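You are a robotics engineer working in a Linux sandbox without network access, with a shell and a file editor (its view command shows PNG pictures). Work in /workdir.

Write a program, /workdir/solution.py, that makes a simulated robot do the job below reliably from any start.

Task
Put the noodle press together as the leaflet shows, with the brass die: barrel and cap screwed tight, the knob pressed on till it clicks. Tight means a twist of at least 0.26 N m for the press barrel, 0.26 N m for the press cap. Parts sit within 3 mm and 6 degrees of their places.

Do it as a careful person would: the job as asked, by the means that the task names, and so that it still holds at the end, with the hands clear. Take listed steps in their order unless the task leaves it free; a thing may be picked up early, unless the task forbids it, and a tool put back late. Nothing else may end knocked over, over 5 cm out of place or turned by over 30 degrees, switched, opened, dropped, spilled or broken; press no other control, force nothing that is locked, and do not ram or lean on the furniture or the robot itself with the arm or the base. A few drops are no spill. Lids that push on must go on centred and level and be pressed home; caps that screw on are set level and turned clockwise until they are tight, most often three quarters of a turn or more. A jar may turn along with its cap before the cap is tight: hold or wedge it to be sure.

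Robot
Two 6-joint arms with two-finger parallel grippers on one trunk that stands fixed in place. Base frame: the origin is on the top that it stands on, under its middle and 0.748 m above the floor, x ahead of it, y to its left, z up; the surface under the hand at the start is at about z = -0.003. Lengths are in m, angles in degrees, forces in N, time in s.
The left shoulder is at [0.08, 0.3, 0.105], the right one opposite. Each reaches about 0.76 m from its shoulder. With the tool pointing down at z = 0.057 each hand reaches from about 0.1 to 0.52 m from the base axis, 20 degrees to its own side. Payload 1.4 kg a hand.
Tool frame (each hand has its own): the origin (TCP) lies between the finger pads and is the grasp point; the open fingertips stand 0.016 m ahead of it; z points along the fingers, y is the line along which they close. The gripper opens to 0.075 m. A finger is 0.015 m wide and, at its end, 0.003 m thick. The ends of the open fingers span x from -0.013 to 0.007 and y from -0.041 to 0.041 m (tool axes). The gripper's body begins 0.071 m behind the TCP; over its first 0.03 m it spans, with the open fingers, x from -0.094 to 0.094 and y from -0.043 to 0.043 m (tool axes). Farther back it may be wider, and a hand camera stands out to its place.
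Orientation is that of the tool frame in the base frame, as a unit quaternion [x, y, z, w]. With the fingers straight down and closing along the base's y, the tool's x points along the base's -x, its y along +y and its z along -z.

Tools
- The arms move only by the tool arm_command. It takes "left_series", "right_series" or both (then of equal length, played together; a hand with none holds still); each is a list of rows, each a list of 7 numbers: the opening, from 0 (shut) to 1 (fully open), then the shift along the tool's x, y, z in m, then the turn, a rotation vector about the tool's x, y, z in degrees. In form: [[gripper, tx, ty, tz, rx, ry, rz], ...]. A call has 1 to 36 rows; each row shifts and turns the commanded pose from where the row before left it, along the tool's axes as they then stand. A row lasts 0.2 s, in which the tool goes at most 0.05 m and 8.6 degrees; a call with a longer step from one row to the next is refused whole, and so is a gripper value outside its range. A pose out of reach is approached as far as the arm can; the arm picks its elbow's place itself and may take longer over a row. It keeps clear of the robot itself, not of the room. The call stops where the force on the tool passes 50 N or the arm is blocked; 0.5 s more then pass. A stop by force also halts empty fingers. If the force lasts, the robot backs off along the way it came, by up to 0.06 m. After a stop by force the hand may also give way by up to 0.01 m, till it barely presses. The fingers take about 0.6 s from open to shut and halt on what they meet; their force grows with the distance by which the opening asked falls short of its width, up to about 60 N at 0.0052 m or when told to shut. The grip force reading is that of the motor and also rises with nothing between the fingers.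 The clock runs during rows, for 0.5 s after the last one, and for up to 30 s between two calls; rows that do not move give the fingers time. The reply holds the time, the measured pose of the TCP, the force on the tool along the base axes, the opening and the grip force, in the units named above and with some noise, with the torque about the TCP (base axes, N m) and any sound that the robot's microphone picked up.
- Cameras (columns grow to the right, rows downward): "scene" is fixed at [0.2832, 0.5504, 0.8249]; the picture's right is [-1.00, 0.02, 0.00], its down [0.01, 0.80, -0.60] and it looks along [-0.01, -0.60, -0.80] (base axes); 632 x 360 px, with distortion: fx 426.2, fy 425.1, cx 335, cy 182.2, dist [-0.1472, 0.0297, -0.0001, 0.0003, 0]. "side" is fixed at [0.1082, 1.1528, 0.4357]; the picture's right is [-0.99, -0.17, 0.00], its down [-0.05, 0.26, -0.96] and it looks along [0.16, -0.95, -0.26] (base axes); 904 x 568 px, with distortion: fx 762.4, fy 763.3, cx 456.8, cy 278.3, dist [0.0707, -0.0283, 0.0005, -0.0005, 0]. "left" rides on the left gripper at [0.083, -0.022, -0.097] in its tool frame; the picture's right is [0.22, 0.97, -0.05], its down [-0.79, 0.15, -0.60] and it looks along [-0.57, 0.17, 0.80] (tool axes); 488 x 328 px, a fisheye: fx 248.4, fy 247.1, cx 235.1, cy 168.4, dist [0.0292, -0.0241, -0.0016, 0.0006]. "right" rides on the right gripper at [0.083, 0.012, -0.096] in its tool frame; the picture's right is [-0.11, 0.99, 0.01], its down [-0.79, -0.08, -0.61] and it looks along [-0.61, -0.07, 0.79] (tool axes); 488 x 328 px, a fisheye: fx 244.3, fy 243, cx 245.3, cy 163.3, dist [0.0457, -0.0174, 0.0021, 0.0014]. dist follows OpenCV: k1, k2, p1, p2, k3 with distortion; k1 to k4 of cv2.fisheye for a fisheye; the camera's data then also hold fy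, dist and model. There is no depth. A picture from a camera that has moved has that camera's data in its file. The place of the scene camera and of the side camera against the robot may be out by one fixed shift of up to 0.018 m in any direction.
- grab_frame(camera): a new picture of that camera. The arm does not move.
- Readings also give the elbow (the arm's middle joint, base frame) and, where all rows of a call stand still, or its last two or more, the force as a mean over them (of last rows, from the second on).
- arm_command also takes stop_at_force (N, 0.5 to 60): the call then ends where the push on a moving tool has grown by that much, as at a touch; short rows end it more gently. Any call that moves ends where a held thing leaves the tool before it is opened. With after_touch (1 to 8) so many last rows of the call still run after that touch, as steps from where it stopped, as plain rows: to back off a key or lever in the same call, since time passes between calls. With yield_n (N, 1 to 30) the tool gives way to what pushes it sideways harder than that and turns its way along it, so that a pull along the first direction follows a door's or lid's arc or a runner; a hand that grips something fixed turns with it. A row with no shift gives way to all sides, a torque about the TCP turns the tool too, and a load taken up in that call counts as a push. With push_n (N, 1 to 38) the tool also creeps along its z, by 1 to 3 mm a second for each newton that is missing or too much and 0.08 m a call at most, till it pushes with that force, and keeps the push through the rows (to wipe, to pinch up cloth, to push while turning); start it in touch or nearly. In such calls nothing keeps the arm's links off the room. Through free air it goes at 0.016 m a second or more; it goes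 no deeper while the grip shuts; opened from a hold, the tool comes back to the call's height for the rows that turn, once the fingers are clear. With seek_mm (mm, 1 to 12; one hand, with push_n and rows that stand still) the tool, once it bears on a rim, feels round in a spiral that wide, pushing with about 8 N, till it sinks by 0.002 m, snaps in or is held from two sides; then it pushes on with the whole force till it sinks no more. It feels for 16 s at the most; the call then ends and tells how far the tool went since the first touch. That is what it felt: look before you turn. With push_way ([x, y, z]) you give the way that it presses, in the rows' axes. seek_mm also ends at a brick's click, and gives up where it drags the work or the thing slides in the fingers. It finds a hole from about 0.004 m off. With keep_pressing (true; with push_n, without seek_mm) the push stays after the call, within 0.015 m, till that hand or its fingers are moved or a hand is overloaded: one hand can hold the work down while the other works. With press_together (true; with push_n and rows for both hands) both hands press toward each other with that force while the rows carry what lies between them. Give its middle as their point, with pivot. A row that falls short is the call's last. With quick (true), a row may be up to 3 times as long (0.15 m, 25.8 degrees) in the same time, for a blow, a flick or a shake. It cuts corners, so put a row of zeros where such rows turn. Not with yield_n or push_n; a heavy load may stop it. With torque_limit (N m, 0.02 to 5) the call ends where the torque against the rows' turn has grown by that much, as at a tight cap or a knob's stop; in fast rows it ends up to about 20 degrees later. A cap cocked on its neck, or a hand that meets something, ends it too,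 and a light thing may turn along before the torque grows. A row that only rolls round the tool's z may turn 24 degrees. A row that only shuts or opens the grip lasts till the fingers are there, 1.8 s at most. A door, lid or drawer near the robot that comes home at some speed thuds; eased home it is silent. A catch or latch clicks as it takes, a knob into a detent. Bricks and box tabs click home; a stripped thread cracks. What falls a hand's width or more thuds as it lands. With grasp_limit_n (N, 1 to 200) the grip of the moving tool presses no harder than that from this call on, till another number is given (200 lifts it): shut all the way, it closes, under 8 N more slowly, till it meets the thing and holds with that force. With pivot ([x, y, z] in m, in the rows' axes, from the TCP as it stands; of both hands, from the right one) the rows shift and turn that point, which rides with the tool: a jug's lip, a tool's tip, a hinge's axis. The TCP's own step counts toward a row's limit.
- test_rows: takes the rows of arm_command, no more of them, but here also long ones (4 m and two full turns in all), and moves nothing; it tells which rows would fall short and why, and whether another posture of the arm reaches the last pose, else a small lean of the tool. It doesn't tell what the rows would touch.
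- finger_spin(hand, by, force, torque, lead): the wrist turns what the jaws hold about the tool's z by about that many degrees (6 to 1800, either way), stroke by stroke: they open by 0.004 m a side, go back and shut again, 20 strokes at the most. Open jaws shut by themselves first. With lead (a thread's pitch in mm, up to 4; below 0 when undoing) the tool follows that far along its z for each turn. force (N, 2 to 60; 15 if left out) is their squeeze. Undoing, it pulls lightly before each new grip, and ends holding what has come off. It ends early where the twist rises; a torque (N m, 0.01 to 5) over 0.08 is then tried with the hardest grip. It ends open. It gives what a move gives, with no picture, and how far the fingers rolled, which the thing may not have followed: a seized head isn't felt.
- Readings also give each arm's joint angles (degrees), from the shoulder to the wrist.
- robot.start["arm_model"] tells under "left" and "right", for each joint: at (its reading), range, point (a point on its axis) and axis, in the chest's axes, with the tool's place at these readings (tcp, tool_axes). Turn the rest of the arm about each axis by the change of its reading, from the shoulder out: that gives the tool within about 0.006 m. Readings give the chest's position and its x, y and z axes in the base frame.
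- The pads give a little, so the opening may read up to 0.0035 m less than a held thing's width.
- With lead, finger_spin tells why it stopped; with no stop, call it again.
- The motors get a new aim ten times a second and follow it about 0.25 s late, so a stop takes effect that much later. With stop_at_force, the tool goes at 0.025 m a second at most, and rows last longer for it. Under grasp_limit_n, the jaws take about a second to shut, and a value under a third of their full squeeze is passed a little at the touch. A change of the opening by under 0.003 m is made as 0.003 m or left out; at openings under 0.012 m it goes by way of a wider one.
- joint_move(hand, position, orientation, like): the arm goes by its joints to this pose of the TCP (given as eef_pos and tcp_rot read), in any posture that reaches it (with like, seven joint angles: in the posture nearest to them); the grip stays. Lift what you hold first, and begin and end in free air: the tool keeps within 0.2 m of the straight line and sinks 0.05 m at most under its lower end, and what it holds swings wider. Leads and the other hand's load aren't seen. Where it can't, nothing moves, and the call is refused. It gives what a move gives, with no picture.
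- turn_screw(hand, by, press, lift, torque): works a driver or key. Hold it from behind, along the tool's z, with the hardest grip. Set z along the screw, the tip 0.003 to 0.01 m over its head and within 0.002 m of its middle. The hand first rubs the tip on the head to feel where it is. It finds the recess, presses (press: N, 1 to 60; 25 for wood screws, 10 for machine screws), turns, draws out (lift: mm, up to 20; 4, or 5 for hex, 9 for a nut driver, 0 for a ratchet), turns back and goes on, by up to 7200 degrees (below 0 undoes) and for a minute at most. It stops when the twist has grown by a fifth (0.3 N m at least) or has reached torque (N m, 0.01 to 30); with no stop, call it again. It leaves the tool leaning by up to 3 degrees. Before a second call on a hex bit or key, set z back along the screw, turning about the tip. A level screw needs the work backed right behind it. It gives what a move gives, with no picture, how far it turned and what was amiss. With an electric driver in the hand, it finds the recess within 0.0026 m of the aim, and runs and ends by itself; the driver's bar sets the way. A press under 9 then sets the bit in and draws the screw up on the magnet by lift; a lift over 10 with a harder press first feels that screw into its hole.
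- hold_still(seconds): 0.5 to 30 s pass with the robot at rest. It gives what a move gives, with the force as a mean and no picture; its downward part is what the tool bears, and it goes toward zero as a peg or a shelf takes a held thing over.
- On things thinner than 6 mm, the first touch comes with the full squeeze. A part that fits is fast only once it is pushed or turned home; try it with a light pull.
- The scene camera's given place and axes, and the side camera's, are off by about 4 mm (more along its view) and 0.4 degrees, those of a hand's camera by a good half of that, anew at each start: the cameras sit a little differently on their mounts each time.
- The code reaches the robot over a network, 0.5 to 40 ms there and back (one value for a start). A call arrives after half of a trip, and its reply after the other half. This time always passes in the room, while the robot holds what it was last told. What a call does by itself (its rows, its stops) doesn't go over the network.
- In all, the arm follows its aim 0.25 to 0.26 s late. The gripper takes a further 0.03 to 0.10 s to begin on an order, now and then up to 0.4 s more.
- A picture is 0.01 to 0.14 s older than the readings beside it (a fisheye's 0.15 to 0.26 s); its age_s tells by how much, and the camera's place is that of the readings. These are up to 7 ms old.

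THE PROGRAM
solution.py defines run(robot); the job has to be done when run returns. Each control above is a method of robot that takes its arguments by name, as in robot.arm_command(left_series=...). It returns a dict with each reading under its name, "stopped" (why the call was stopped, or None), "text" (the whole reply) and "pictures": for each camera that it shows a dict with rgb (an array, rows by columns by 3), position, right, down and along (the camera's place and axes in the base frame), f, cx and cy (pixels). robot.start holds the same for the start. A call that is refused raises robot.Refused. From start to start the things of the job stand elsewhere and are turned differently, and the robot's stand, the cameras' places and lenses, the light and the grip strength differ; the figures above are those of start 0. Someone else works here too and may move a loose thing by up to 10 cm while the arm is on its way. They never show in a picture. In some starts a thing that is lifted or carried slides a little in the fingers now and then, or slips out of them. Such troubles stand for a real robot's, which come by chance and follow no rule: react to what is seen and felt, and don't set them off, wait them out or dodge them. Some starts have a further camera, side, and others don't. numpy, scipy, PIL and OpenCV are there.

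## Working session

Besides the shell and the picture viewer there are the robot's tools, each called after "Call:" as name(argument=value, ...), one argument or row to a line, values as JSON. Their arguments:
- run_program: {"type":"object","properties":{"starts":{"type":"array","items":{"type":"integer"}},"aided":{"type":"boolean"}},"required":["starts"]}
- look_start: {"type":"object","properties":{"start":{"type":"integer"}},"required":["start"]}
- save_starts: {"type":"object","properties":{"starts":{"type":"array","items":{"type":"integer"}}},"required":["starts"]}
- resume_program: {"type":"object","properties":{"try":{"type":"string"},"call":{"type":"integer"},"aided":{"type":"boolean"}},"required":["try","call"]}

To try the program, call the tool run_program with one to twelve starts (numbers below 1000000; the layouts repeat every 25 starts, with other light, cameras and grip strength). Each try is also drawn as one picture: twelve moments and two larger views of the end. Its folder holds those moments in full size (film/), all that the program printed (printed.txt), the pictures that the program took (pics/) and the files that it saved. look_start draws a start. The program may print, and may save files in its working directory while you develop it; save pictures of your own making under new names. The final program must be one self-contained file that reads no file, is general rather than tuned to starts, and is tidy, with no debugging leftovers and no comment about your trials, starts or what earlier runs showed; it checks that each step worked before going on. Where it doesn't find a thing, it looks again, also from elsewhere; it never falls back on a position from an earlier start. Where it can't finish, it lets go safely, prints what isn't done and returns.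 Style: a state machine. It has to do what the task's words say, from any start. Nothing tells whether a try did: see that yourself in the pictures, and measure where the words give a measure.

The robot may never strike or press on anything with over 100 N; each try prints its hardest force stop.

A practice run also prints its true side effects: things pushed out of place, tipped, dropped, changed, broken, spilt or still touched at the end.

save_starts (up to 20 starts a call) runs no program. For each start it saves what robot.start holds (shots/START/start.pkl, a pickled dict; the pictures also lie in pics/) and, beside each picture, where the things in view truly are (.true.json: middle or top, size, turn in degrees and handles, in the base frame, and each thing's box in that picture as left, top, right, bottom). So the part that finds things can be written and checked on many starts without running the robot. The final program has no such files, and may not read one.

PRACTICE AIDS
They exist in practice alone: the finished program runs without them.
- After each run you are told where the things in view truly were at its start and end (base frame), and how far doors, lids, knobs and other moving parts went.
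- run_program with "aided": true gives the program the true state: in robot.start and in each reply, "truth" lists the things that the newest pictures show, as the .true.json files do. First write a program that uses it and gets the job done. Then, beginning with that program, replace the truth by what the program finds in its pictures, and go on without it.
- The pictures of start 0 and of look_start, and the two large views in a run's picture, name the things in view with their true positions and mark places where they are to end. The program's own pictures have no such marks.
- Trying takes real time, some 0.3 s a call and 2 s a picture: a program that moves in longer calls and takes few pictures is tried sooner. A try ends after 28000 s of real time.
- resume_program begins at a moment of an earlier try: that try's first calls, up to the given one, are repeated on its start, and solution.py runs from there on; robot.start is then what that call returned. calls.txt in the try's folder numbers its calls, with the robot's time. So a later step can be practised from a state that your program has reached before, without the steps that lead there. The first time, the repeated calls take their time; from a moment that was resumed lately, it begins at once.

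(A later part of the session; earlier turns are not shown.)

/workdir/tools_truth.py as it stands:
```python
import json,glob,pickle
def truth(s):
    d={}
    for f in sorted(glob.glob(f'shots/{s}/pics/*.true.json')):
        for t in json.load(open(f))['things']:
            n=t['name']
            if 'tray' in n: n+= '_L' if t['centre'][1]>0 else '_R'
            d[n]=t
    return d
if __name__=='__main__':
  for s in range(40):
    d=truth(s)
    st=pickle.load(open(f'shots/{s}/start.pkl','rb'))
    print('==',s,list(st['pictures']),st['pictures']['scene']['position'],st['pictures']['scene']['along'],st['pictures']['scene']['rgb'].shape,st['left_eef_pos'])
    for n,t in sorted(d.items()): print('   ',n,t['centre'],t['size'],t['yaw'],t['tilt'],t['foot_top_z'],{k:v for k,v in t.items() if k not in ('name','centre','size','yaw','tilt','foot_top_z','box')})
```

View /tmp/m.png

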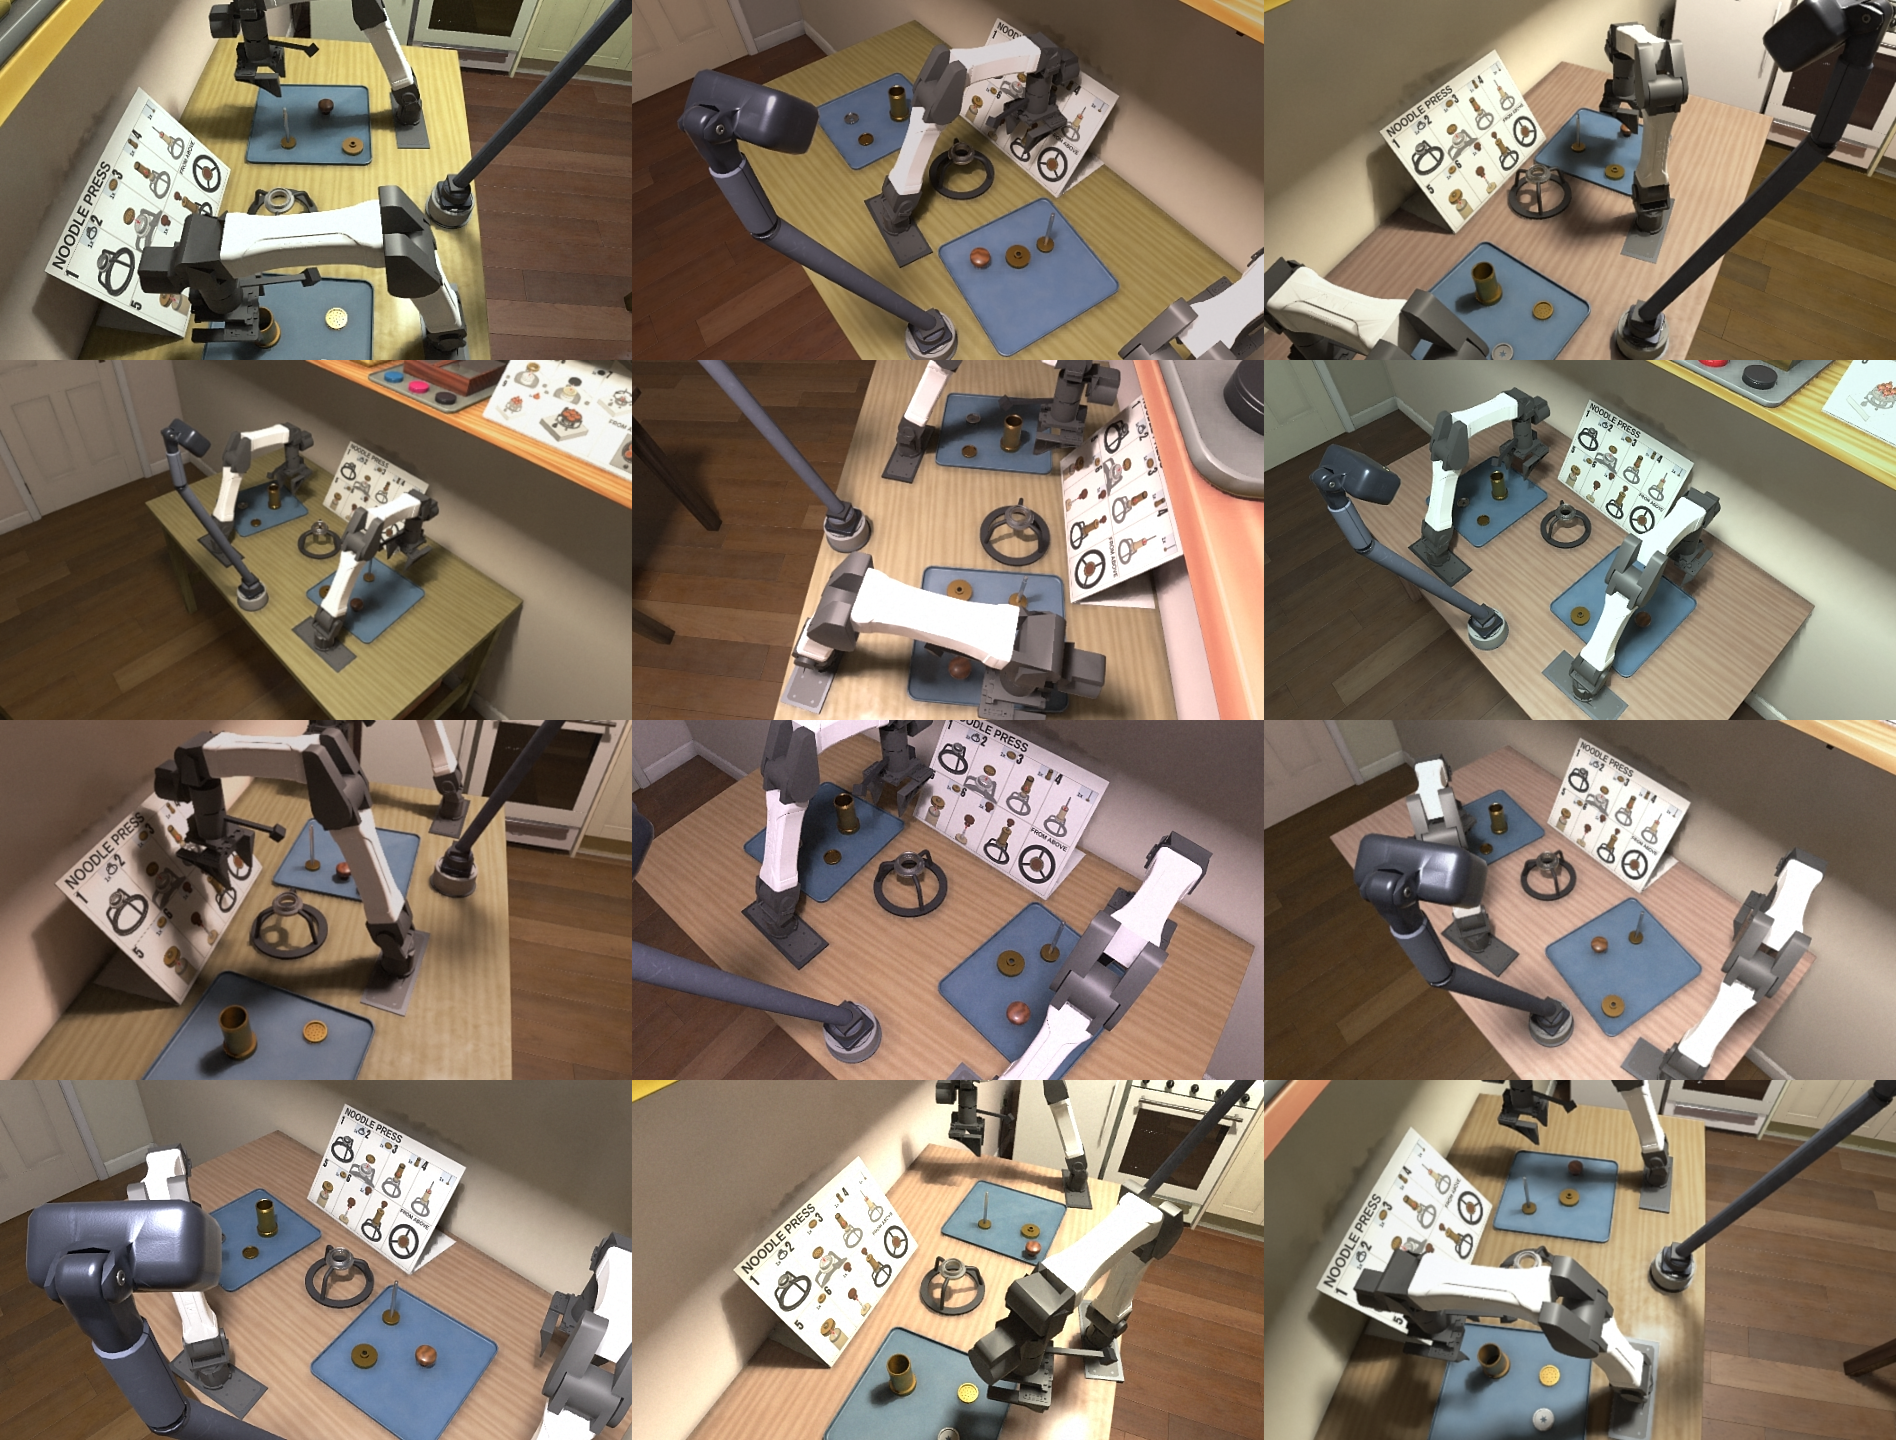

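```bash
cd /workdir; cat > /tmp/t.py <<'E'
import sys; sys.path.insert(0,'/workdir')
from tools_truth import *
import numpy as np
for s in range(40):
    d=truth(s)
    st=pickle.load(open(f'shots/{s}/start.pkl','rb'))
    o=f'{s:2d} {len(st["pictures"])} '
    for n in ['press stand','brass die','star die','press barrel','press piston','press cap','wooden knob','noodle press leaflet']:
        if n in d:
            c=d[n]['centre']; o+=f'{n.split()[-1][:4]}({c[0]:.2f},{c[1]:+.2f}) '
            if d[n]['tilt']: o+='TILT'
        else: o+=' '*17
    c=d['press stand']['centre']
    o+=f"sc {d['press stand']['size'][0]} z0 {d['press stand']['foot_top_z'][0]} dL {np.hypot(c[0]-.06,c[1]-.3):.2f} dR {np.hypot(c[0]-.06,c[1]+.3):.2f} L{np.round(st['left_eef_pos'],2)} R{np.round(st['right_eef_pos'],2)}"
    o+=str([n for n in d if n not in ['press stand','brass die','star die','press barrel','press piston','press cap','wooden knob','noodle press leaflet','blue tray_L','blue tray_R']])
    print(o)
E
python3 /tmp/t.py
```

```text
 0 4 stan(0.39,+0.03) die(0.27,+0.26) die(0.29,+0.36) barr(0.40,+0.29) pist(0.38,-0.20) cap(0.22,-0.19) knob(0.29,-0.32) leaf(0.64,+0.08) sc 0.166 z0 -0.003 dL 0.43 dR 0.46 L[0.4  0.3  0.13] R[ 0.4  -0.3   0.13][]
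 1 4 stan(0.28,+0.36) die(0.10,+0.61)                  barr(0.23,+0.65) pist(0.34,+0.07) cap(0.27,+0.07) knob(0.18,+0.11) leaf(0.51,+0.39) sc 0.174 z0 -0.005 dL 0.23 dR 0.70 L[0.4  0.3  0.13] R[ 0.4  -0.3   0.13][]
 2 4 stan(0.35,-0.30) die(0.21,+0.01) die(0.25,+0.13) barr(0.34,+0.01) pist(0.33,-0.51) cap(0.19,-0.45) knob(0.21,-0.62) leaf(0.56,-0.33) sc 0.166 z0 -0.001 dL 0.67 dR 0.29 L[0.4  0.3  0.13] R[ 0.16 -0.54  0.13][]
 3 4 stan(0.36,+0.05) die(0.25,+0.33) die(0.28,+0.46) barr(0.39,+0.37) pist(0.37,-0.20) cap(0.21,-0.16) knob(0.23,-0.27) leaf(0.64,+0.02) sc 0.175 z0 -0.002 dL 0.39 dR 0.47 L[0.4  0.3  0.13] R[ 0.4  -0.3   0.13][]
 4 4 stan(0.39,+0.10) die(0.22,+0.33) die(0.20,+0.47) barr(0.33,+0.39) pist(0.43,-0.08) cap(0.30,-0.09) knob(0.35,-0.25) leaf(0.60,+0.18) sc 0.17 z0 -0.007 dL 0.39 dR 0.52 L[0.4  0.3  0.13] R[ 0.4  -0.3   0.13][]
 5 4 stan(0.41,+0.09) die(0.25,+0.31) die(0.26,+0.42) barr(0.37,+0.36) pist(0.36,-0.18) cap(0.20,-0.16) knob(0.30,-0.30) leaf(0.64,+0.05) sc 0.165 z0 -0.003 dL 0.41 dR 0.52 L[0.4  0.3  0.13] R[ 0.4  -0.3   0.13][]
 6 4 stan(0.30,+0.29) die(0.15,+0.50) die(0.15,+0.63) barr(0.26,+0.57) pist(0.34,+0.07) cap(0.18,+0.11) knob(0.25,+0.08) leaf(0.53,+0.34) sc 0.164 z0 -0.003 dL 0.24 dR 0.64 L[0.4  0.3  0.14] R[ 0.4  -0.3   0.13][]
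 7 4 stan(0.33,+0.17) die(0.27,+0.37) die(0.23,+0.48) barr(0.37,+0.42) pist(0.40,-0.18) cap(0.33,-0.13) knob(0.24,-0.21) leaf(0.61,+0.12) sc 0.174 z0 -0.005 dL 0.30 dR 0.54 L[0.4  0.3  0.13] R[ 0.4  -0.3   0.13][]
 8 4 stan(0.35,+0.29) die(0.33,+0.53) die(0.34,+0.66) barr(0.43,+0.56) pist(0.33,-0.04) cap(0.12,-0.10) knob(0.24,+0.03)                  sc 0.171 z0 -0.008 dL 0.29 dR 0.66 L[0.19 0.52 0.13] R[ 0.4  -0.3   0.13][]
 9 4 stan(0.43,+0.23) die(0.39,+0.48) die(0.38,+0.59) barr(0.48,+0.50) pist(0.40,+0.06) cap(0.27,+0.06) knob(0.34,-0.06)                  sc 0.174 z0 -0.003 dL 0.38 dR 0.65 L[0.19 0.52 0.12] R[ 0.4  -0.3   0.13][]
10 4 stan(0.42,+0.20) die(0.36,+0.47) die(0.38,+0.57) barr(0.50,+0.47) pist(0.36,-0.06) cap(0.22,-0.05) knob(0.22,+0.04)                  sc 0.169 z0 -0.005 dL 0.38 dR 0.62 L[0.22 0.5  0.13] R[ 0.4  -0.3   0.13][]
11 4 stan(0.34,+0.09) die(0.24,+0.31) die(0.24,+0.40) barr(0.36,+0.31) pist(0.40,-0.13) cap(0.30,-0.18) knob(0.30,-0.28) leaf(0.60,+0.09) sc 0.172 z0 -0.008 dL 0.36 dR 0.48 L[0.4  0.3  0.13] R[ 0.4  -0.3   0.13][]
12 4 stan(0.46,+0.22) die(0.39,+0.55) die(0.40,+0.63) barr(0.51,+0.54) pist(0.41,-0.03) cap(0.33,+0.06) knob(0.24,-0.03)                  sc 0.17 z0 -0.006 dL 0.41 dR 0.65 L[0.21 0.51 0.13] R[ 0.4  -0.3   0.13][]
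13 4 stan(0.36,+0.10) die(0.21,+0.32) die(0.22,+0.43) barr(0.36,+0.34) pist(0.39,-0.17) cap(0.34,-0.11) knob(0.22,-0.18) leaf(0.61,+0.10) sc 0.171 z0 -0.001 dL 0.36 dR 0.50 L[0.4  0.3  0.13] R[ 0.4  -0.3   0.13][]
14 4 stan(0.39,+0.01) die(0.25,+0.25) die(0.25,+0.38) barr(0.37,+0.27) pist(0.38,-0.24) cap(0.28,-0.20) knob(0.18,-0.28) leaf(0.60,+0.01) sc 0.172 z0 -0.004 dL 0.44 dR 0.45 L[0.4  0.3  0.12] R[ 0.4  -0.3   0.13][]
15 4 stan(0.30,+0.38) die(0.12,+0.61)                  barr(0.25,+0.66) pist(0.34,+0.15) cap(0.18,-0.01) knob(0.18,+0.10) leaf(0.55,+0.43) sc 0.164 z0 -0.009 dL 0.26 dR 0.72 L[0.4  0.3  0.12] R[ 0.4  -0.3   0.13][]
16 4 stan(0.40,+0.05) die(0.31,+0.34) die(0.33,+0.43) barr(0.43,+0.31) pist(0.38,-0.18) cap(0.25,-0.15) knob(0.20,-0.30) leaf(0.64,+0.01) sc 0.175 z0 0.0 dL 0.42 dR 0.49 L[0.4  0.3  0.13] R[ 0.4  -0.3   0.13][]
17 4 stan(0.37,+0.08) die(0.30,+0.34) die(0.29,+0.46) barr(0.40,+0.36) pist(0.39,-0.17) cap(0.24,-0.30) knob(0.20,-0.15) leaf(0.63,+0.08) sc 0.176 z0 -0.009 dL 0.38 dR 0.49 L[0.4  0.3  0.12] R[ 0.4  -0.3   0.13][]
18 4 stan(0.36,+0.19) die(0.23,+0.41) die(0.21,+0.51) barr(0.33,+0.43) pist(0.43,-0.08) cap(0.32,-0.14) knob(0.27,-0.19)                  sc 0.173 z0 -0.01 dL 0.32 dR 0.57 L[0.24 0.49 0.13] R[ 0.4  -0.3   0.13][]
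19 4 stan(0.47,+0.20) die(0.56,+0.46) die(0.60,+0.56) barr(0.67,+0.42) pist(0.33,-0.01) cap(0.21,+0.04) knob(0.16,-0.06) leaf(0.66,+0.05) sc 0.168 z0 -0.007 dL 0.42 dR 0.65 L[0.21 0.51 0.13] R[ 0.39 -0.22  0.13][]
20 4 stan(0.43,+0.12) die(0.51,+0.45) die(0.54,+0.55) barr(0.61,+0.39) pist(0.35,-0.04) cap(0.22,-0.05) knob(0.15,+0.01) leaf(0.65,+0.04) sc 0.17 z0 -0.003 dL 0.41 dR 0.56 L[0.4  0.3  0.13] R[ 0.39 -0.22  0.13][]
21 4 stan(0.40,+0.12) die(0.22,+0.32) die(0.20,+0.42) barr(0.35,+0.36) pist(0.41,-0.11) cap(0.34,-0.08) knob(0.28,-0.21) leaf(0.63,+0.10) sc 0.174 z0 -0.007 dL 0.39 dR 0.55 L[0.4  0.3  0.13] R[ 0.4  -0.3   0.13][]
22 4 stan(0.41,+0.10) die(0.30,+0.37) die(0.29,+0.46) barr(0.42,+0.37) pist(0.41,-0.13) cap(0.28,-0.13) knob(0.29,-0.20) leaf(0.66,+0.10) sc 0.174 z0 -0.007 dL 0.41 dR 0.53 L[0.4  0.3  0.12] R[ 0.4  -0.3   0.13][]
23 4 stan(0.44,+0.25) die(0.36,+0.49) die(0.39,+0.59) barr(0.50,+0.48) pist(0.40,+0.00) cap(0.32,+0.04) knob(0.19,+0.02)                  sc 0.169 z0 -0.005 dL 0.38 dR 0.67 L[0.2  0.52 0.13] R[ 0.4  -0.3   0.13][]
24 4 stan(0.38,+0.10) die(0.29,+0.34) die(0.25,+0.46) barr(0.38,+0.39) pist(0.41,-0.16) cap(0.32,-0.20) knob(0.22,-0.30) leaf(0.61,+0.08) sc 0.169 z0 -0.009 dL 0.38 dR 0.51 L[0.4  0.3  0.13] R[ 0.4  -0.3   0.13][]
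25 4 stan(0.39,+0.03) die(0.27,+0.26) die(0.29,+0.36) barr(0.40,+0.29) pist(0.38,-0.20) cap(0.22,-0.19) knob(0.29,-0.32) leaf(0.64,+0.08) sc 0.166 z0 -0.003 dL 0.43 dR 0.46 L[0.4  0.3  0.13] R[ 0.4  -0.3   0.13][]
26 4 stan(0.28,+0.36) die(0.10,+0.61)                  barr(0.23,+0.65) pist(0.34,+0.07) cap(0.27,+0.07) knob(0.18,+0.11) leaf(0.51,+0.39) sc 0.174 z0 -0.005 dL 0.23 dR 0.70 L[0.4  0.3  0.13] R[ 0.4  -0.3   0.13][]
27 4 stan(0.35,-0.30) die(0.21,+0.01) die(0.25,+0.13) barr(0.34,+0.01) pist(0.33,-0.51) cap(0.19,-0.45) knob(0.21,-0.62) leaf(0.56,-0.33) sc 0.166 z0 -0.001 dL 0.67 dR 0.29 L[0.4  0.3  0.13] R[ 0.16 -0.54  0.13][]
28 4 stan(0.36,+0.05) die(0.25,+0.33) die(0.28,+0.46) barr(0.39,+0.37) pist(0.37,-0.20) cap(0.21,-0.16) knob(0.23,-0.27) leaf(0.64,+0.02) sc 0.175 z0 -0.002 dL 0.39 dR 0.47 L[0.4  0.3  0.13] R[ 0.4  -0.3   0.13][]
29 4 stan(0.39,+0.10) die(0.22,+0.33) die(0.20,+0.47) barr(0.33,+0.39) pist(0.43,-0.08) cap(0.30,-0.09) knob(0.35,-0.25) leaf(0.60,+0.18) sc 0.17 z0 -0.007 dL 0.39 dR 0.52 L[0.4  0.3  0.13] R[ 0.4  -0.3   0.13][]
30 4 stan(0.41,+0.09) die(0.25,+0.31) die(0.26,+0.42) barr(0.37,+0.36) pist(0.36,-0.18) cap(0.20,-0.16) knob(0.30,-0.30) leaf(0.64,+0.05) sc 0.165 z0 -0.003 dL 0.41 dR 0.52 L[0.4  0.3  0.13] R[ 0.4  -0.3   0.13][]
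31 4 stan(0.30,+0.29) die(0.15,+0.50) die(0.15,+0.63) barr(0.26,+0.57) pist(0.34,+0.07) cap(0.18,+0.11) knob(0.25,+0.08) leaf(0.53,+0.34) sc 0.164 z0 -0.003 dL 0.24 dR 0.64 L[0.4  0.3  0.13] R[ 0.4  -0.3   0.13][]
32 4 stan(0.33,+0.17) die(0.27,+0.37) die(0.23,+0.48) barr(0.37,+0.42) pist(0.40,-0.18) cap(0.33,-0.13) knob(0.24,-0.21) leaf(0.61,+0.12) sc 0.174 z0 -0.005 dL 0.30 dR 0.54 L[0.4  0.3  0.13] R[ 0.4  -0.3   0.13][]
33 4 stan(0.35,+0.29) die(0.33,+0.53) die(0.34,+0.66) barr(0.43,+0.56) pist(0.33,-0.04) cap(0.12,-0.10) knob(0.24,+0.03)                  sc 0.171 z0 -0.008 dL 0.29 dR 0.66 L[0.19 0.52 0.13] R[ 0.4  -0.3   0.13][]
34 4 stan(0.43,+0.23) die(0.39,+0.48) die(0.38,+0.59) barr(0.48,+0.50) pist(0.40,+0.06) cap(0.27,+0.06) knob(0.34,-0.06)                  sc 0.174 z0 -0.003 dL 0.38 dR 0.65 L[0.19 0.52 0.12] R[ 0.4  -0.3   0.13][]
35 4 stan(0.42,+0.20) die(0.36,+0.47) die(0.38,+0.57) barr(0.50,+0.47) pist(0.36,-0.06) cap(0.22,-0.05) knob(0.22,+0.04)                  sc 0.169 z0 -0.005 dL 0.38 dR 0.62 L[0.22 0.5  0.13] R[ 0.4  -0.3   0.13][]
36 4 stan(0.34,+0.09) die(0.24,+0.31) die(0.24,+0.40) barr(0.36,+0.31) pist(0.40,-0.13) cap(0.30,-0.18) knob(0.30,-0.28) leaf(0.60,+0.09) sc 0.172 z0 -0.008 dL 0.36 dR 0.48 L[0.4  0.3  0.13] R[ 0.4  -0.3   0.13][]
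37 4 stan(0.46,+0.22) die(0.39,+0.55) die(0.40,+0.63) barr(0.51,+0.54) pist(0.41,-0.03) cap(0.33,+0.06) knob(0.24,-0.03)                  sc 0.17 z0 -0.006 dL 0.41 dR 0.65 L[0.21 0.51 0.13] R[ 0.4  -0.3   0.13][]
38 4 stan(0.36,+0.10) die(0.21,+0.32) die(0.22,+0.43) barr(0.36,+0.34) pist(0.39,-0.17) cap(0.34,-0.11) knob(0.22,-0.18) leaf(0.61,+0.10) sc 0.171 z0 -0.001 dL 0.36 dR 0.50 L[0.4  0.3  0.13] R[ 0.4  -0.3   0.13][]
39 4 stan(0.39,+0.01) die(0.25,+0.25) die(0.25,+0.38) barr(0.37,+0.27) pist(0.38,-0.24) cap(0.28,-0.20) knob(0.18,-0.28) leaf(0.60,+0.01) sc 0.172 z0 -0.004 dL 0.44 dR 0.45 L[0.4  0.3  0.12] R[ 0.4  -0.3   0.13][]
```

```bash
cd /workdir; python3 -c "
from PIL import Image
W,H=632,360
im=Image.new('RGB',(W*3,H*5))
for i in range(15):
    im.paste(Image.open(f'shots/{i+12}/pics/000_scene.png'),((i%3)*W,(i//3)*H))
im.save('/tmp/m.png')
"
```

```text
(no output)
```

View /tmp/m.png

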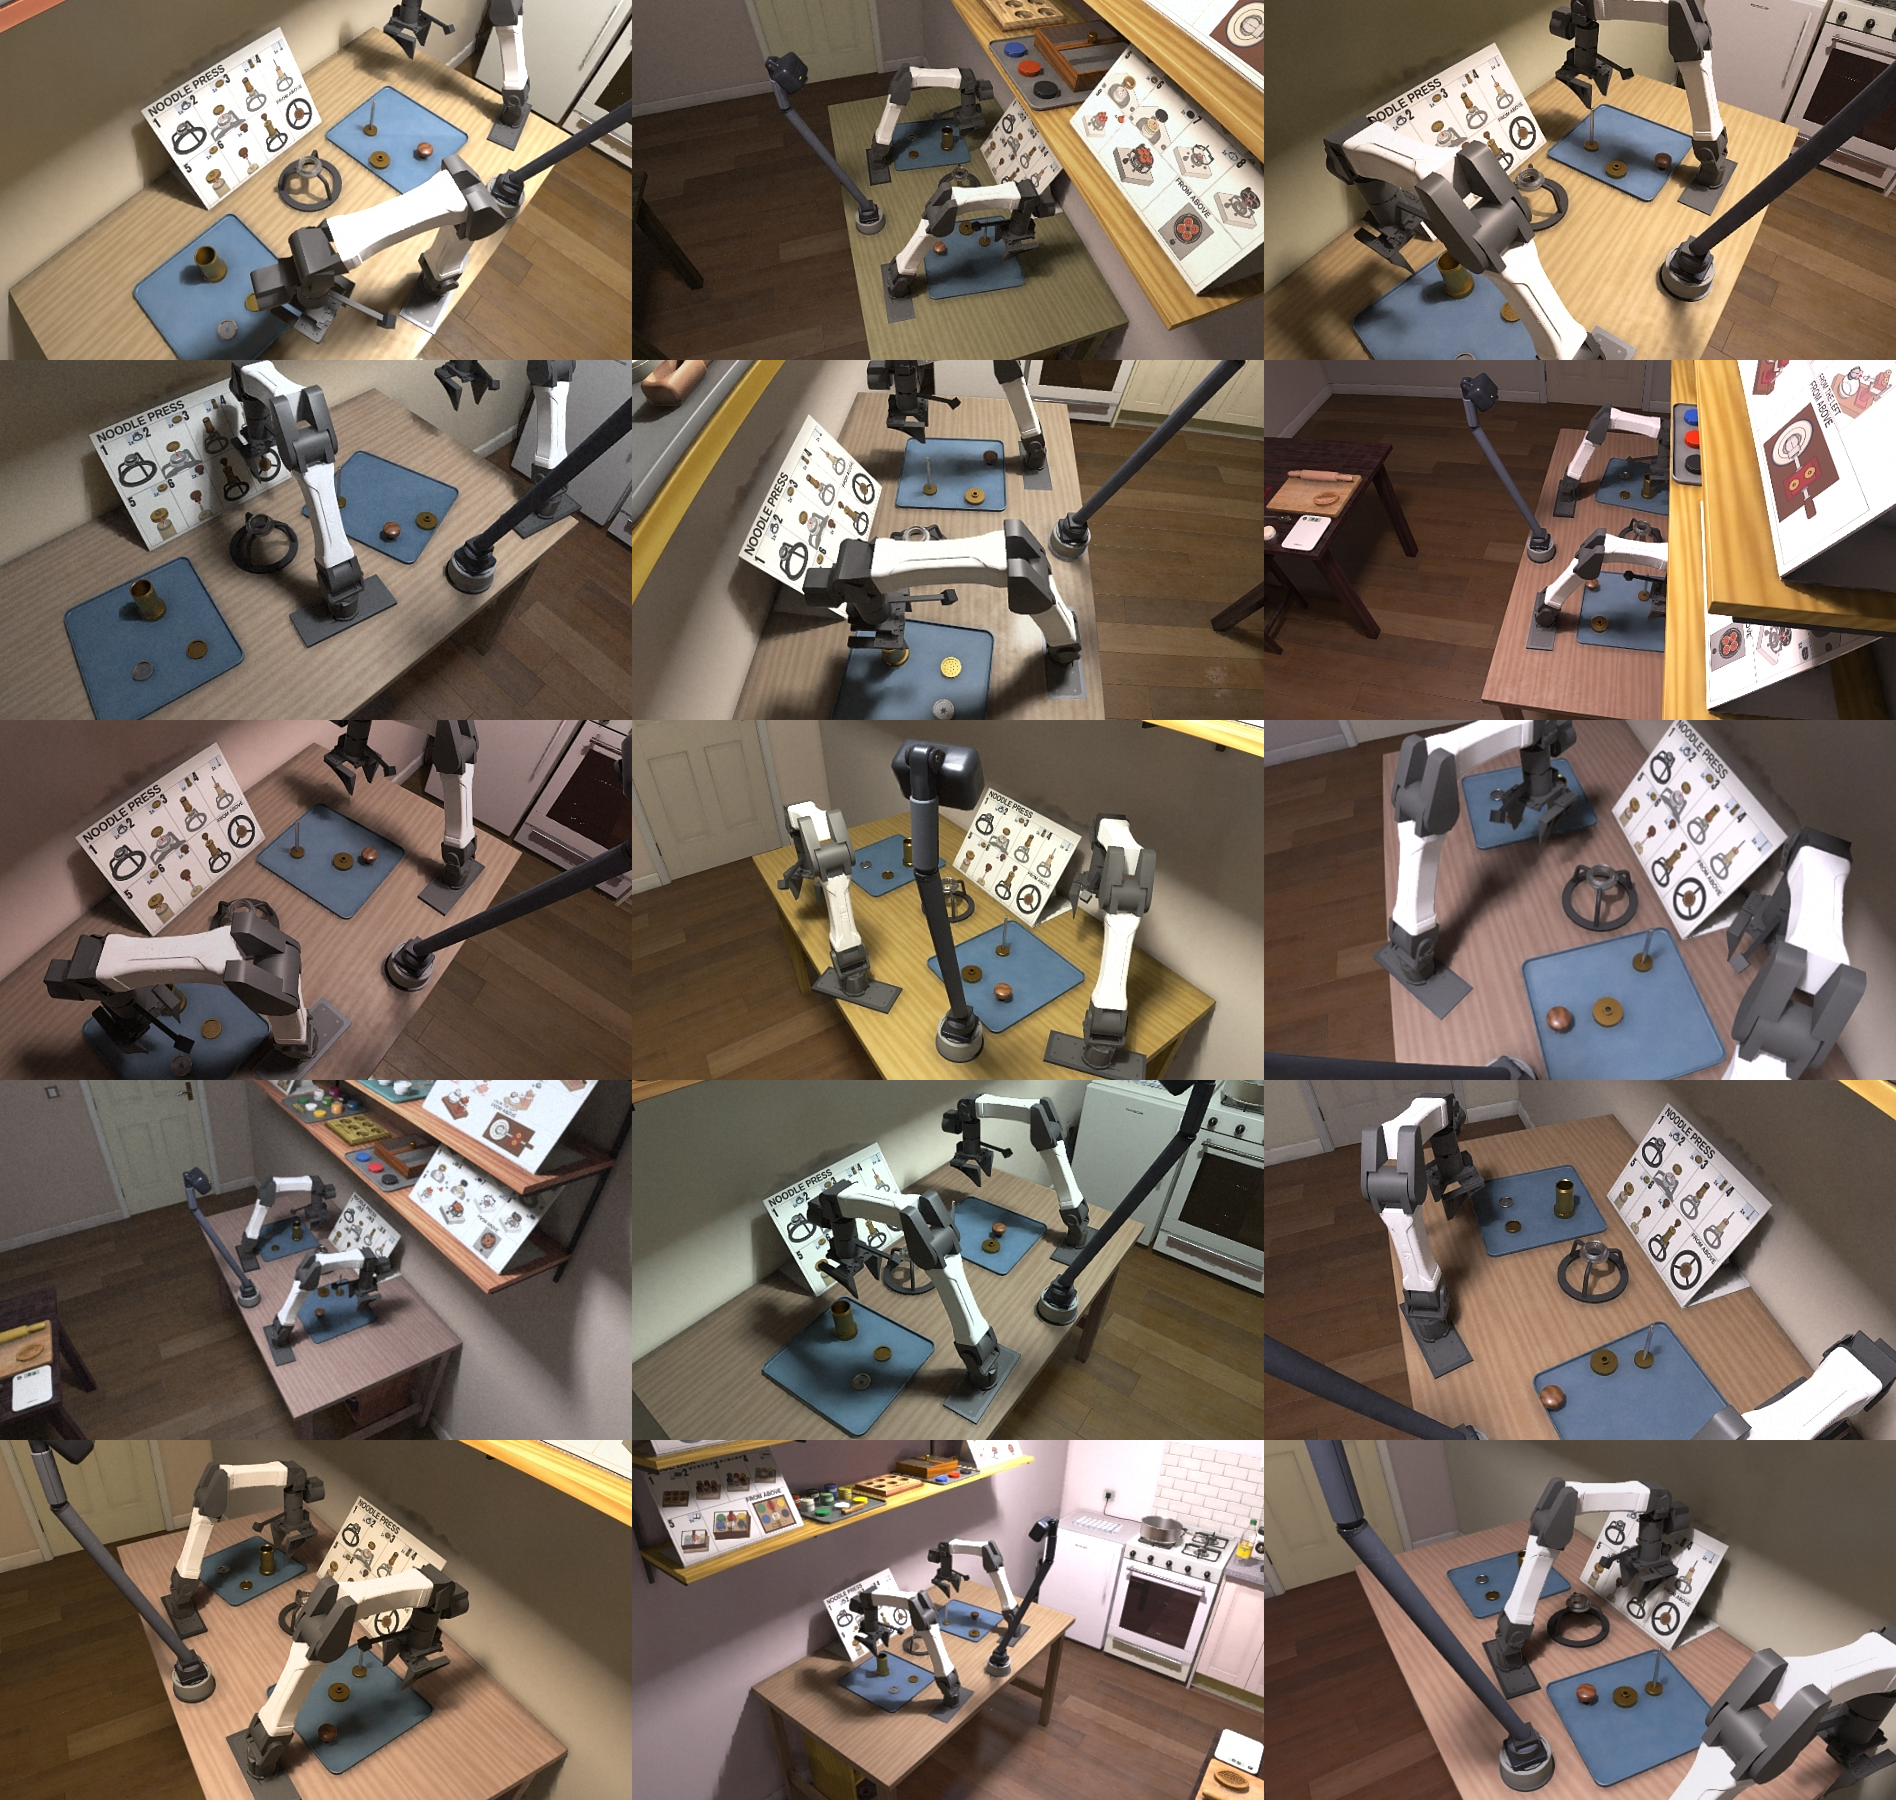

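```bash
mkdir -p /workdir/dev && cd /workdir/dev && cat > kin.py <<'E'
import numpy as np
from scipy.spatial.transform import Rotation as Rot

def rotm(v):
    """Rotation matrix of a rotation vector (radians)."""
    a = float(np.sqrt(v[0]*v[0]+v[1]*v[1]+v[2]*v[2]))
    if a < 1e-12:
        return np.eye(3)
    x, y, z = v[0]/a, v[1]/a, v[2]/a
    c, s = np.cos(a), np.sin(a); t = 1-c
    return np.array([[t*x*x+c, t*x*y-s*z, t*x*z+s*y],[t*x*y+s*z, t*y*y+c, t*y*z-s*x],[t*x*z-s*y, t*y*z+s*x, t*z*z+c]])

def rotv(R):
    return Rot.from_matrix(R).as_rotvec()

def tool_rot(az, tilt):
    """Tool with a level closing line, fingers leaning by tilt (deg) from straight down toward azimuth az."""
    return rotm([0,0,np.radians(az)]) @ rotm([0,-np.radians(tilt),0]) @ np.diag([-1.,1.,-1.])

class Kin:
    def __init__(s, model, chest):
        k=[0,1,3,4,5,6]
        s.q0=np.radians(np.array(model['at'])[k]); r=np.radians(np.array(model['range'])[k])
        s.lo,s.hi=r[:,0],r[:,1]
        s.pt=np.array(model['point'])[k]+chest; ax=np.array(model['axis'])[k]
        s.ax=ax/np.linalg.norm(ax,axis=1)[:,None]
        s.p0=np.array(model['tcp'])+chest
        u,_,vt=np.linalg.svd(np.array(model['tool_axes']).T); s.R0=u@vt
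    def fk(s,q,jac=False):
        R=np.eye(3); t=np.zeros(3); A=[];P=[]
        for i in range(6):
            A.append(R@s.ax[i]); P.append(R@s.pt[i]+t)
            Ri=rotm(s.ax[i]*(q[i]-s.q0[i]))
            t=t+R@(s.pt[i]-Ri@s.pt[i]); R=R@Ri
        p=R@s.p0+t; R=R@s.R0
        if not jac: return p,R
        A=np.array(A);P=np.array(P)
        return p,R,np.vstack([np.cross(A,p-P).T,A.T]),P
    def ik(s,p,R,q,margin=0.0,it=40):
        q=np.array(q,float)
        for _ in range(it):
            p1,R1,J,_=s.fk(q,True)
            e=np.r_[p-p1,0.2*rotv(R@R1.T)]; J[3:]*=0.2
            n=np.linalg.norm(e)
            if n<1e-4: break
            dq=J.T@np.linalg.solve(J@J.T+(1e-5+0.02*n*n)*np.eye(6),e)
            dq*=min(1,0.5/np.abs(dq).max())
            q=np.clip(q+dq,s.lo+margin,s.hi-margin)
        return q,n
E
cat > reach.py <<'E'
import pickle,numpy as np
from kin import *
st=pickle.load(open('../shots/0/start.pkl','rb'))
K=Kin(st['arm_model']['left'],np.array(st['chest position']))
print(K.fk(K.q0), Rot.from_quat(st['left_tcp_rot']).as_matrix())
q=np.radians([0,0,90,0,90,0]); p,R,J,P=K.fk(q,True); print(np.round(p,4),np.round(R,4),np.round(P,4),np.round(J[3:].T,4),sep='\n')
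for z in [0.015,0.1,0.15,0.2,0.25,0.30]:
    print('z',z)
    for tilt in [0,10,20,30,40,50,60,75,90]:
        o=''
        for r in np.arange(0.1,0.8,0.02):
            q,n=K.ik(np.array([0.06+r,0.3,z]),tool_rot(0,tilt),K.q0,np.radians(2))
            o+='#' if n<1e-3 else '.'
        rs=[0.1+0.02*i for i,c in enumerate(o) if c=='#']
        print(f'  {tilt:3d}',o,(round(min(rs),2),round(max(rs),2)) if rs else '')
E
python3 reach.py
```

```text
(array([0.3994, 0.2963, 0.1301]), array([[-0.9999347 , -0.0073055 ,  0.00878796],
       [-0.00739519,  0.99992045, -0.01021806],
       [-0.00871261, -0.01028238, -0.99990918]])) [[-0.99995   -0.0059597  0.0080296]
 [-0.0060397  0.999932  -0.0099755]
 [-0.0079696 -0.0100235 -0.999918 ]]
[0.5653 0.3    0.385 ]
[[ 1.e-04 -0.e+00  1.e+00]
 [-0.e+00  1.e+00  0.e+00]
 [-1.e+00 -0.e+00  1.e-04]]
[[0.06   0.3    0.0641]
 [0.08   0.3    0.105 ]
 [0.0799 0.3    0.369 ]
 [0.325  0.3    0.429 ]
 [0.399  0.3    0.4685]
 [0.4343 0.3    0.429 ]]
[[ 0.e+00  0.e+00 -1.e+00]
 [-1.e-04  1.e+00  0.e+00]
 [-1.e-04  1.e+00  0.e+00]
 [-1.e-04  1.e+00 -0.e+00]
 [-1.e-04 -0.e+00  1.e+00]
 [-1.e+00 -0.e+00 -1.e-04]]
z 0.015
    0 ###################................ (0.1, 0.46)
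   10 #####################.............. (0.1, 0.5)
   20 #######################............ (0.1, 0.54)
   30 ##########################......... (0.1, 0.6)
   40 .###########################....... (0.12, 0.64)
   50 ...###########################..... (0.16, 0.68)
   60 .........######################.... (0.28, 0.7)
   75 ............#####################.. (0.34, 0.74)
   90 .....................#############. (0.52, 0.76)
z 0.1
    0 ################................... (0.1, 0.4)
   10 ###################................ (0.1, 0.46)
   20 ######################............. (0.1, 0.52)
   30 ########################........... (0.1, 0.56)
   40 ##########################......... (0.1, 0.6)
   50 .###########################....... (0.12, 0.64)
   60 ...############################.... (0.16, 0.7)
   75 ......###########################.. (0.22, 0.74)
   90 .............#####################. (0.36, 0.76)
z 0.15
    0 .###########....................... (0.12, 0.32)
   10 #################.................. (0.1, 0.42)
   20 ####################............... (0.1, 0.48)
   30 #######################............ (0.1, 0.54)
   40 #########################.......... (0.1, 0.58)
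   50 ###########################........ (0.1, 0.62)
   60 .#############################..... (0.12, 0.68)
   75 .....###########################... (0.2, 0.72)
   90 ..........########################. (0.3, 0.76)
z 0.2
    0 ................................... 
   10 .....#######....................... (0.2, 0.32)
   20 .################.................. (0.12, 0.42)
   30 #####################.............. (0.1, 0.5)
   40 #######################............ (0.1, 0.54)
   50 ##########################......... (0.1, 0.6)
   60 ############################....... (0.1, 0.64)
   75 ...############################.... (0.16, 0.7)
   90 ......###########################.. (0.22, 0.74)
z 0.25
    0 ................................... 
   10 ................................... 
   20 .......#####....................... (0.24, 0.32)
   30 ..################................. (0.14, 0.44)
   40 #####################.............. (0.1, 0.5)
   50 ########################........... (0.1, 0.56)
   60 ###########################........ (0.1, 0.62)
   75 ##############################..... (0.1, 0.68)
   90 .....############################.. (0.2, 0.74)
z 0.3
    0 ................................... 
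   10 ................................... 
   20 ................................... 
   30 .........##........................ (0.28, 0.3)
   40 ...###############................. (0.16, 0.44)
   50 ######################............. (0.1, 0.52)
   60 #########################.......... (0.1, 0.58)
   75 #############################...... (0.1, 0.66)
   90 .##############################.... (0.12, 0.7)
```

```bash
cd /workdir/dev && cat > ex_base.py <<'E'
import time, pickle, cv2
class Arm:
    def __init__(s, robot, side):
        s.r=robot; s.side=side; s.last=robot.start
        s.K=Kin(robot.start['arm_model'][side],np.array(robot.start['chest position'])) if 'arm_model' in robot.start else None
        s.g=1.0
    def pose(s):
        return np.array(s.last[s.side+'_eef_pos']),Rot.from_quat(s.last[s.side+'_tcp_rot']).as_matrix()
    def cmd(s,rows,**k):
        s.last=s.r.arm_command(**{s.side+'_series':[[float(x) for x in r] for r in rows]},**k); return s.last
    def go(s,p,R,step=0.03,ang=7,**k):
        p0,R0=s.pose(); p=np.array(p,float)
        w=rotv(R0.T@R); n=int(max(1,np.ceil(np.linalg.norm(p-p0)/step),np.ceil(np.degrees(np.linalg.norm(w))/ang)))
        rows=[]
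        for i in range(n):
            Ri=R0@rotm(w*i/n)
            rows.append([s.g,*(Ri.T@(p-p0)/n),*np.degrees(w/n)])
        s.cmd(rows,**k)
        p1,R1=s.pose()
        print(s.side,'t',s.last['time_s'],'n',n,'err mm',np.round((p1-p)*1e3,1),'deg',np.round(np.degrees(rotv(R1@R.T)),1),'F',s.last[s.side+'_force'],s.last[s.side+'_joint angles'],s.last['stopped'],list(s.last.get('pictures',{})))
E
cat > ex1.py <<'E'
def run(robot):
    print([a for a in dir(robot) if not a.startswith('_')])
    L=Arm(robot,'left'); Rr=Arm(robot,'right')
    L.go([0.38,0.3,0.2],tool_rot(0,20))
    print(L.last['text'])
    for i in range(2):
        r=L.cmd([[1,0,0,0,0,0,0]]); print(r['left_eef_pos'],r['left_tcp_rot'])
    L.go([0.45,0.1,0.24],tool_rot(-10,30))
    r=robot.grab_frame(camera='left'); print(r['text'], list(r))
    L.go([0.53,0.19,0.19],tool_rot(-6,22))
    r=robot.grab_frame(camera='left')
    Rr.go([0.38,-0.3,0.22],tool_rot(0,30))
    L.go([0.38,0.3,0.2],tool_rot(0,20))
    Rr.go([0.50,-0.02,0.2],tool_rot(0,30))
    r=robot.grab_frame(camera='right')
    print(robot.test_rows(left_series=[[1,0,0,-0.3,0,0,0]])['text'])
E
cat kin.py ex_base.py ex1.py > ../solution.py
```

```text
(no output)
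```

Call:
run_program(
  starts=[0],
  aided=true,
)

```text
start 0: the program ran to its end; ended at 12 s after 12 calls; force stops 0; side effects: none; picture: runs/004_start0/film.png
truly, at the start (base frame, m): press stand middle [0.387, 0.027, 0.044], turned -3.0 degrees; brass die middle [0.268, 0.261, 0.005], turned -5.0 degrees; press piston middle [0.384, -0.203, 0.064], turned 63.0 degrees; press barrel middle [0.404, 0.291, 0.046], turned -70.0 degrees; press cap middle [0.218, -0.188, 0.011], turned 75.0 degrees; wooden knob middle [0.287, -0.322, 0.02], turned 139.0 degrees; blue tray middle [0.361, 0.317, 0.003], turned -95.0 degrees; blue tray middle [0.327, -0.284, 0.003], turned -92.0 degrees; star die middle [0.294, 0.363, 0.005], turned 175.0 degrees; noodle press leaflet middle [0.64, 0.081, 0.13], turned -96.0 degrees
truly, at the end (base frame, m): press stand middle [0.387, 0.027, 0.044], turned -3.0 degrees; brass die middle [0.268, 0.261, 0.005], turned -5.0 degrees; press piston middle [0.384, -0.203, 0.064], turned 63.0 degrees; press barrel middle [0.404, 0.291, 0.046], turned -70.0 degrees; press cap middle [0.218, -0.188, 0.011], turned 75.0 degrees; wooden knob middle [0.287, -0.322, 0.02], turned 139.0 degrees; blue tray middle [0.361, 0.317, 0.003], turned -95.0 degrees; star die middle [0.294, 0.363, 0.005], turned 175.0 degrees; noodle press leaflet middle [0.64, 0.081, 0.13], turned -96.0 degrees; blue tray middle [0.327, -0.284, 0.003], turned -92.0 degrees
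['Refused', 'start']
left t 1.2 n 3 err mm [-3.4 -0.9 -1.2] deg [-0.4  1.2  0.3] F [1.9, -0.7, 2.5] [0.0, 4.1, 0.0, 83.0, 74.0, 89.7, 0.3] None []
time_s: 1.2
left_eef_pos: [0.3766, 0.2991, 0.1988]
left_tcp_rot: [-0.003, 0.987, -0.003, 0.163]
left_force: [1.9, -0.7, 2.5]
left_moment: [-0.08, 0.03, 0.01]
left_finger_gap: 0.0749
left_grip_force: 0.1
left_joint angles: [0.0, 4.1, 0.0, 83.0, 74.0, 89.7, 0.3]
left_elbow: [0.0991, 0.2999, 0.368]
right_eef_pos: [0.399, -0.2962, 0.1308]
right_tcp_rot: [0.003, 1.0, 0.004, 0.004]
right_force: [-0.1, 0.9, -0.6]
right_moment: [-0.01, 0.03, 0.02]
right_finger_gap: 0.0749
right_grip_force: 0.1
right_joint angles: [0.3, 24.8, 0.0, 73.0, 81.9, 89.5, 0.7]
right_elbow: [0.1911, -0.2989, 0.3451]
left joints allow a turn about the tool's z of: [120.0, -120.0]
chest position: [-0.0, 0.0, 0.105]
chest axes: [[1.0, 0.0, 0.0], [0.0, 1.0, 0.0], [0.0, 0.0, 1.0]]
[0.3788, 0.2991, 0.1988] [-0.003, 0.986, -0.003, 0.168]
[0.3788, 0.2991, 0.1988] [-0.003, 0.986, -0.003, 0.168]
left t 4.8 n 8 err mm [ 1.4 -2.5  1.8] deg [-0.2 -1.1 -0.8] F [-5.1, 3.1, -5.7] [29.4, 27.9, 0.0, 44.0, 78.3, 99.5, 16.0] None []
taken ['stopped', 'text', 'taken', 'truth', 'pictures']
left t 6.3 n 5 err mm [-15.9 -12.1   9.5] deg [ 0.4 -2.4  0.5] F [0.4, -0.2, 0.9] [15.9, 44.2, 0.0, 25.1, 86.7, 94.8, 9.2] None []
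right t 7.8 n 5 err mm [-3.2  1.3 -2.3] deg [ 0.4  1.3 -0. ] F [3.1, 0.4, 3.4] [0.1, -4.1, 0.0, 89.0, 66.4, 89.8, 0.3] None []
left t 9.8 n 7 err mm [-2.8  2.1 -1. ] deg [0.4 1.4 0.2] F [2.1, 0.4, 2.4] [-0.1, 4.3, 0.0, 82.7, 74.2, 90.5, -0.1] None []
right t 12.4 n 11 err mm [-10.3 -32.1   2. ] deg [ 0.5 -1.3  0.8] F [0.6, -0.4, -0.2] [32.9, 50.2, 0.0, 14.6, 87.7, 105.7, 28.3] None []
left hand would fall short: row 1 (row 1: joint 4 at its end (1 is at the shoulder); short by 0.241 m and 0.0 degrees; no clear posture reaches the last pose from here)
```

```bash
cd /workdir/runs/004_start0; ls . pics film; cat calls.txt | cut -c1-200; python3 -c "
from PIL import Image
import glob
fs=sorted(f for f in glob.glob('pics/*.png') if '000' not in f)
im=Image.new('RGB',(976*2,656*2))
for i,f in enumerate(fs): im.paste(Image.open(f).rotate(180).resize((976,656),Image.LANCZOS),((i%2)*976,(i//2)*656))
im.save('/tmp/m.png')"
```

```text
.:
calls.txt
film
film.png
pics
printed.txt
solution.py

film:
00_0s.png
01_0s.png
02_6s.png
03_6s.png
04_6s.png
05_6s.png
06_12s.png
07_12s.png
08_12s.png
09_12s.png
10_12s.png
11_12s.png

pics:
000_left.json
000_left.png
000_right.json
000_right.png
000_scene.json
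000_scene.png
000_side.json
000_side.png
005_left.json
005_left.png
008_left.json
008_left.png
013_right.json
013_right.png
1 1.2 s arm_command
2 1.9 s arm_command
3 2.6 s arm_command
4 4.8 s arm_command
5 4.8 s grab_frame
6 6.3 s arm_command
7 6.3 s grab_frame
8 7.8 s arm_command
9 9.8 s arm_command
10 12.4 s arm_command
11 12.4 s grab_frame
12 12.4 s test_rows
```

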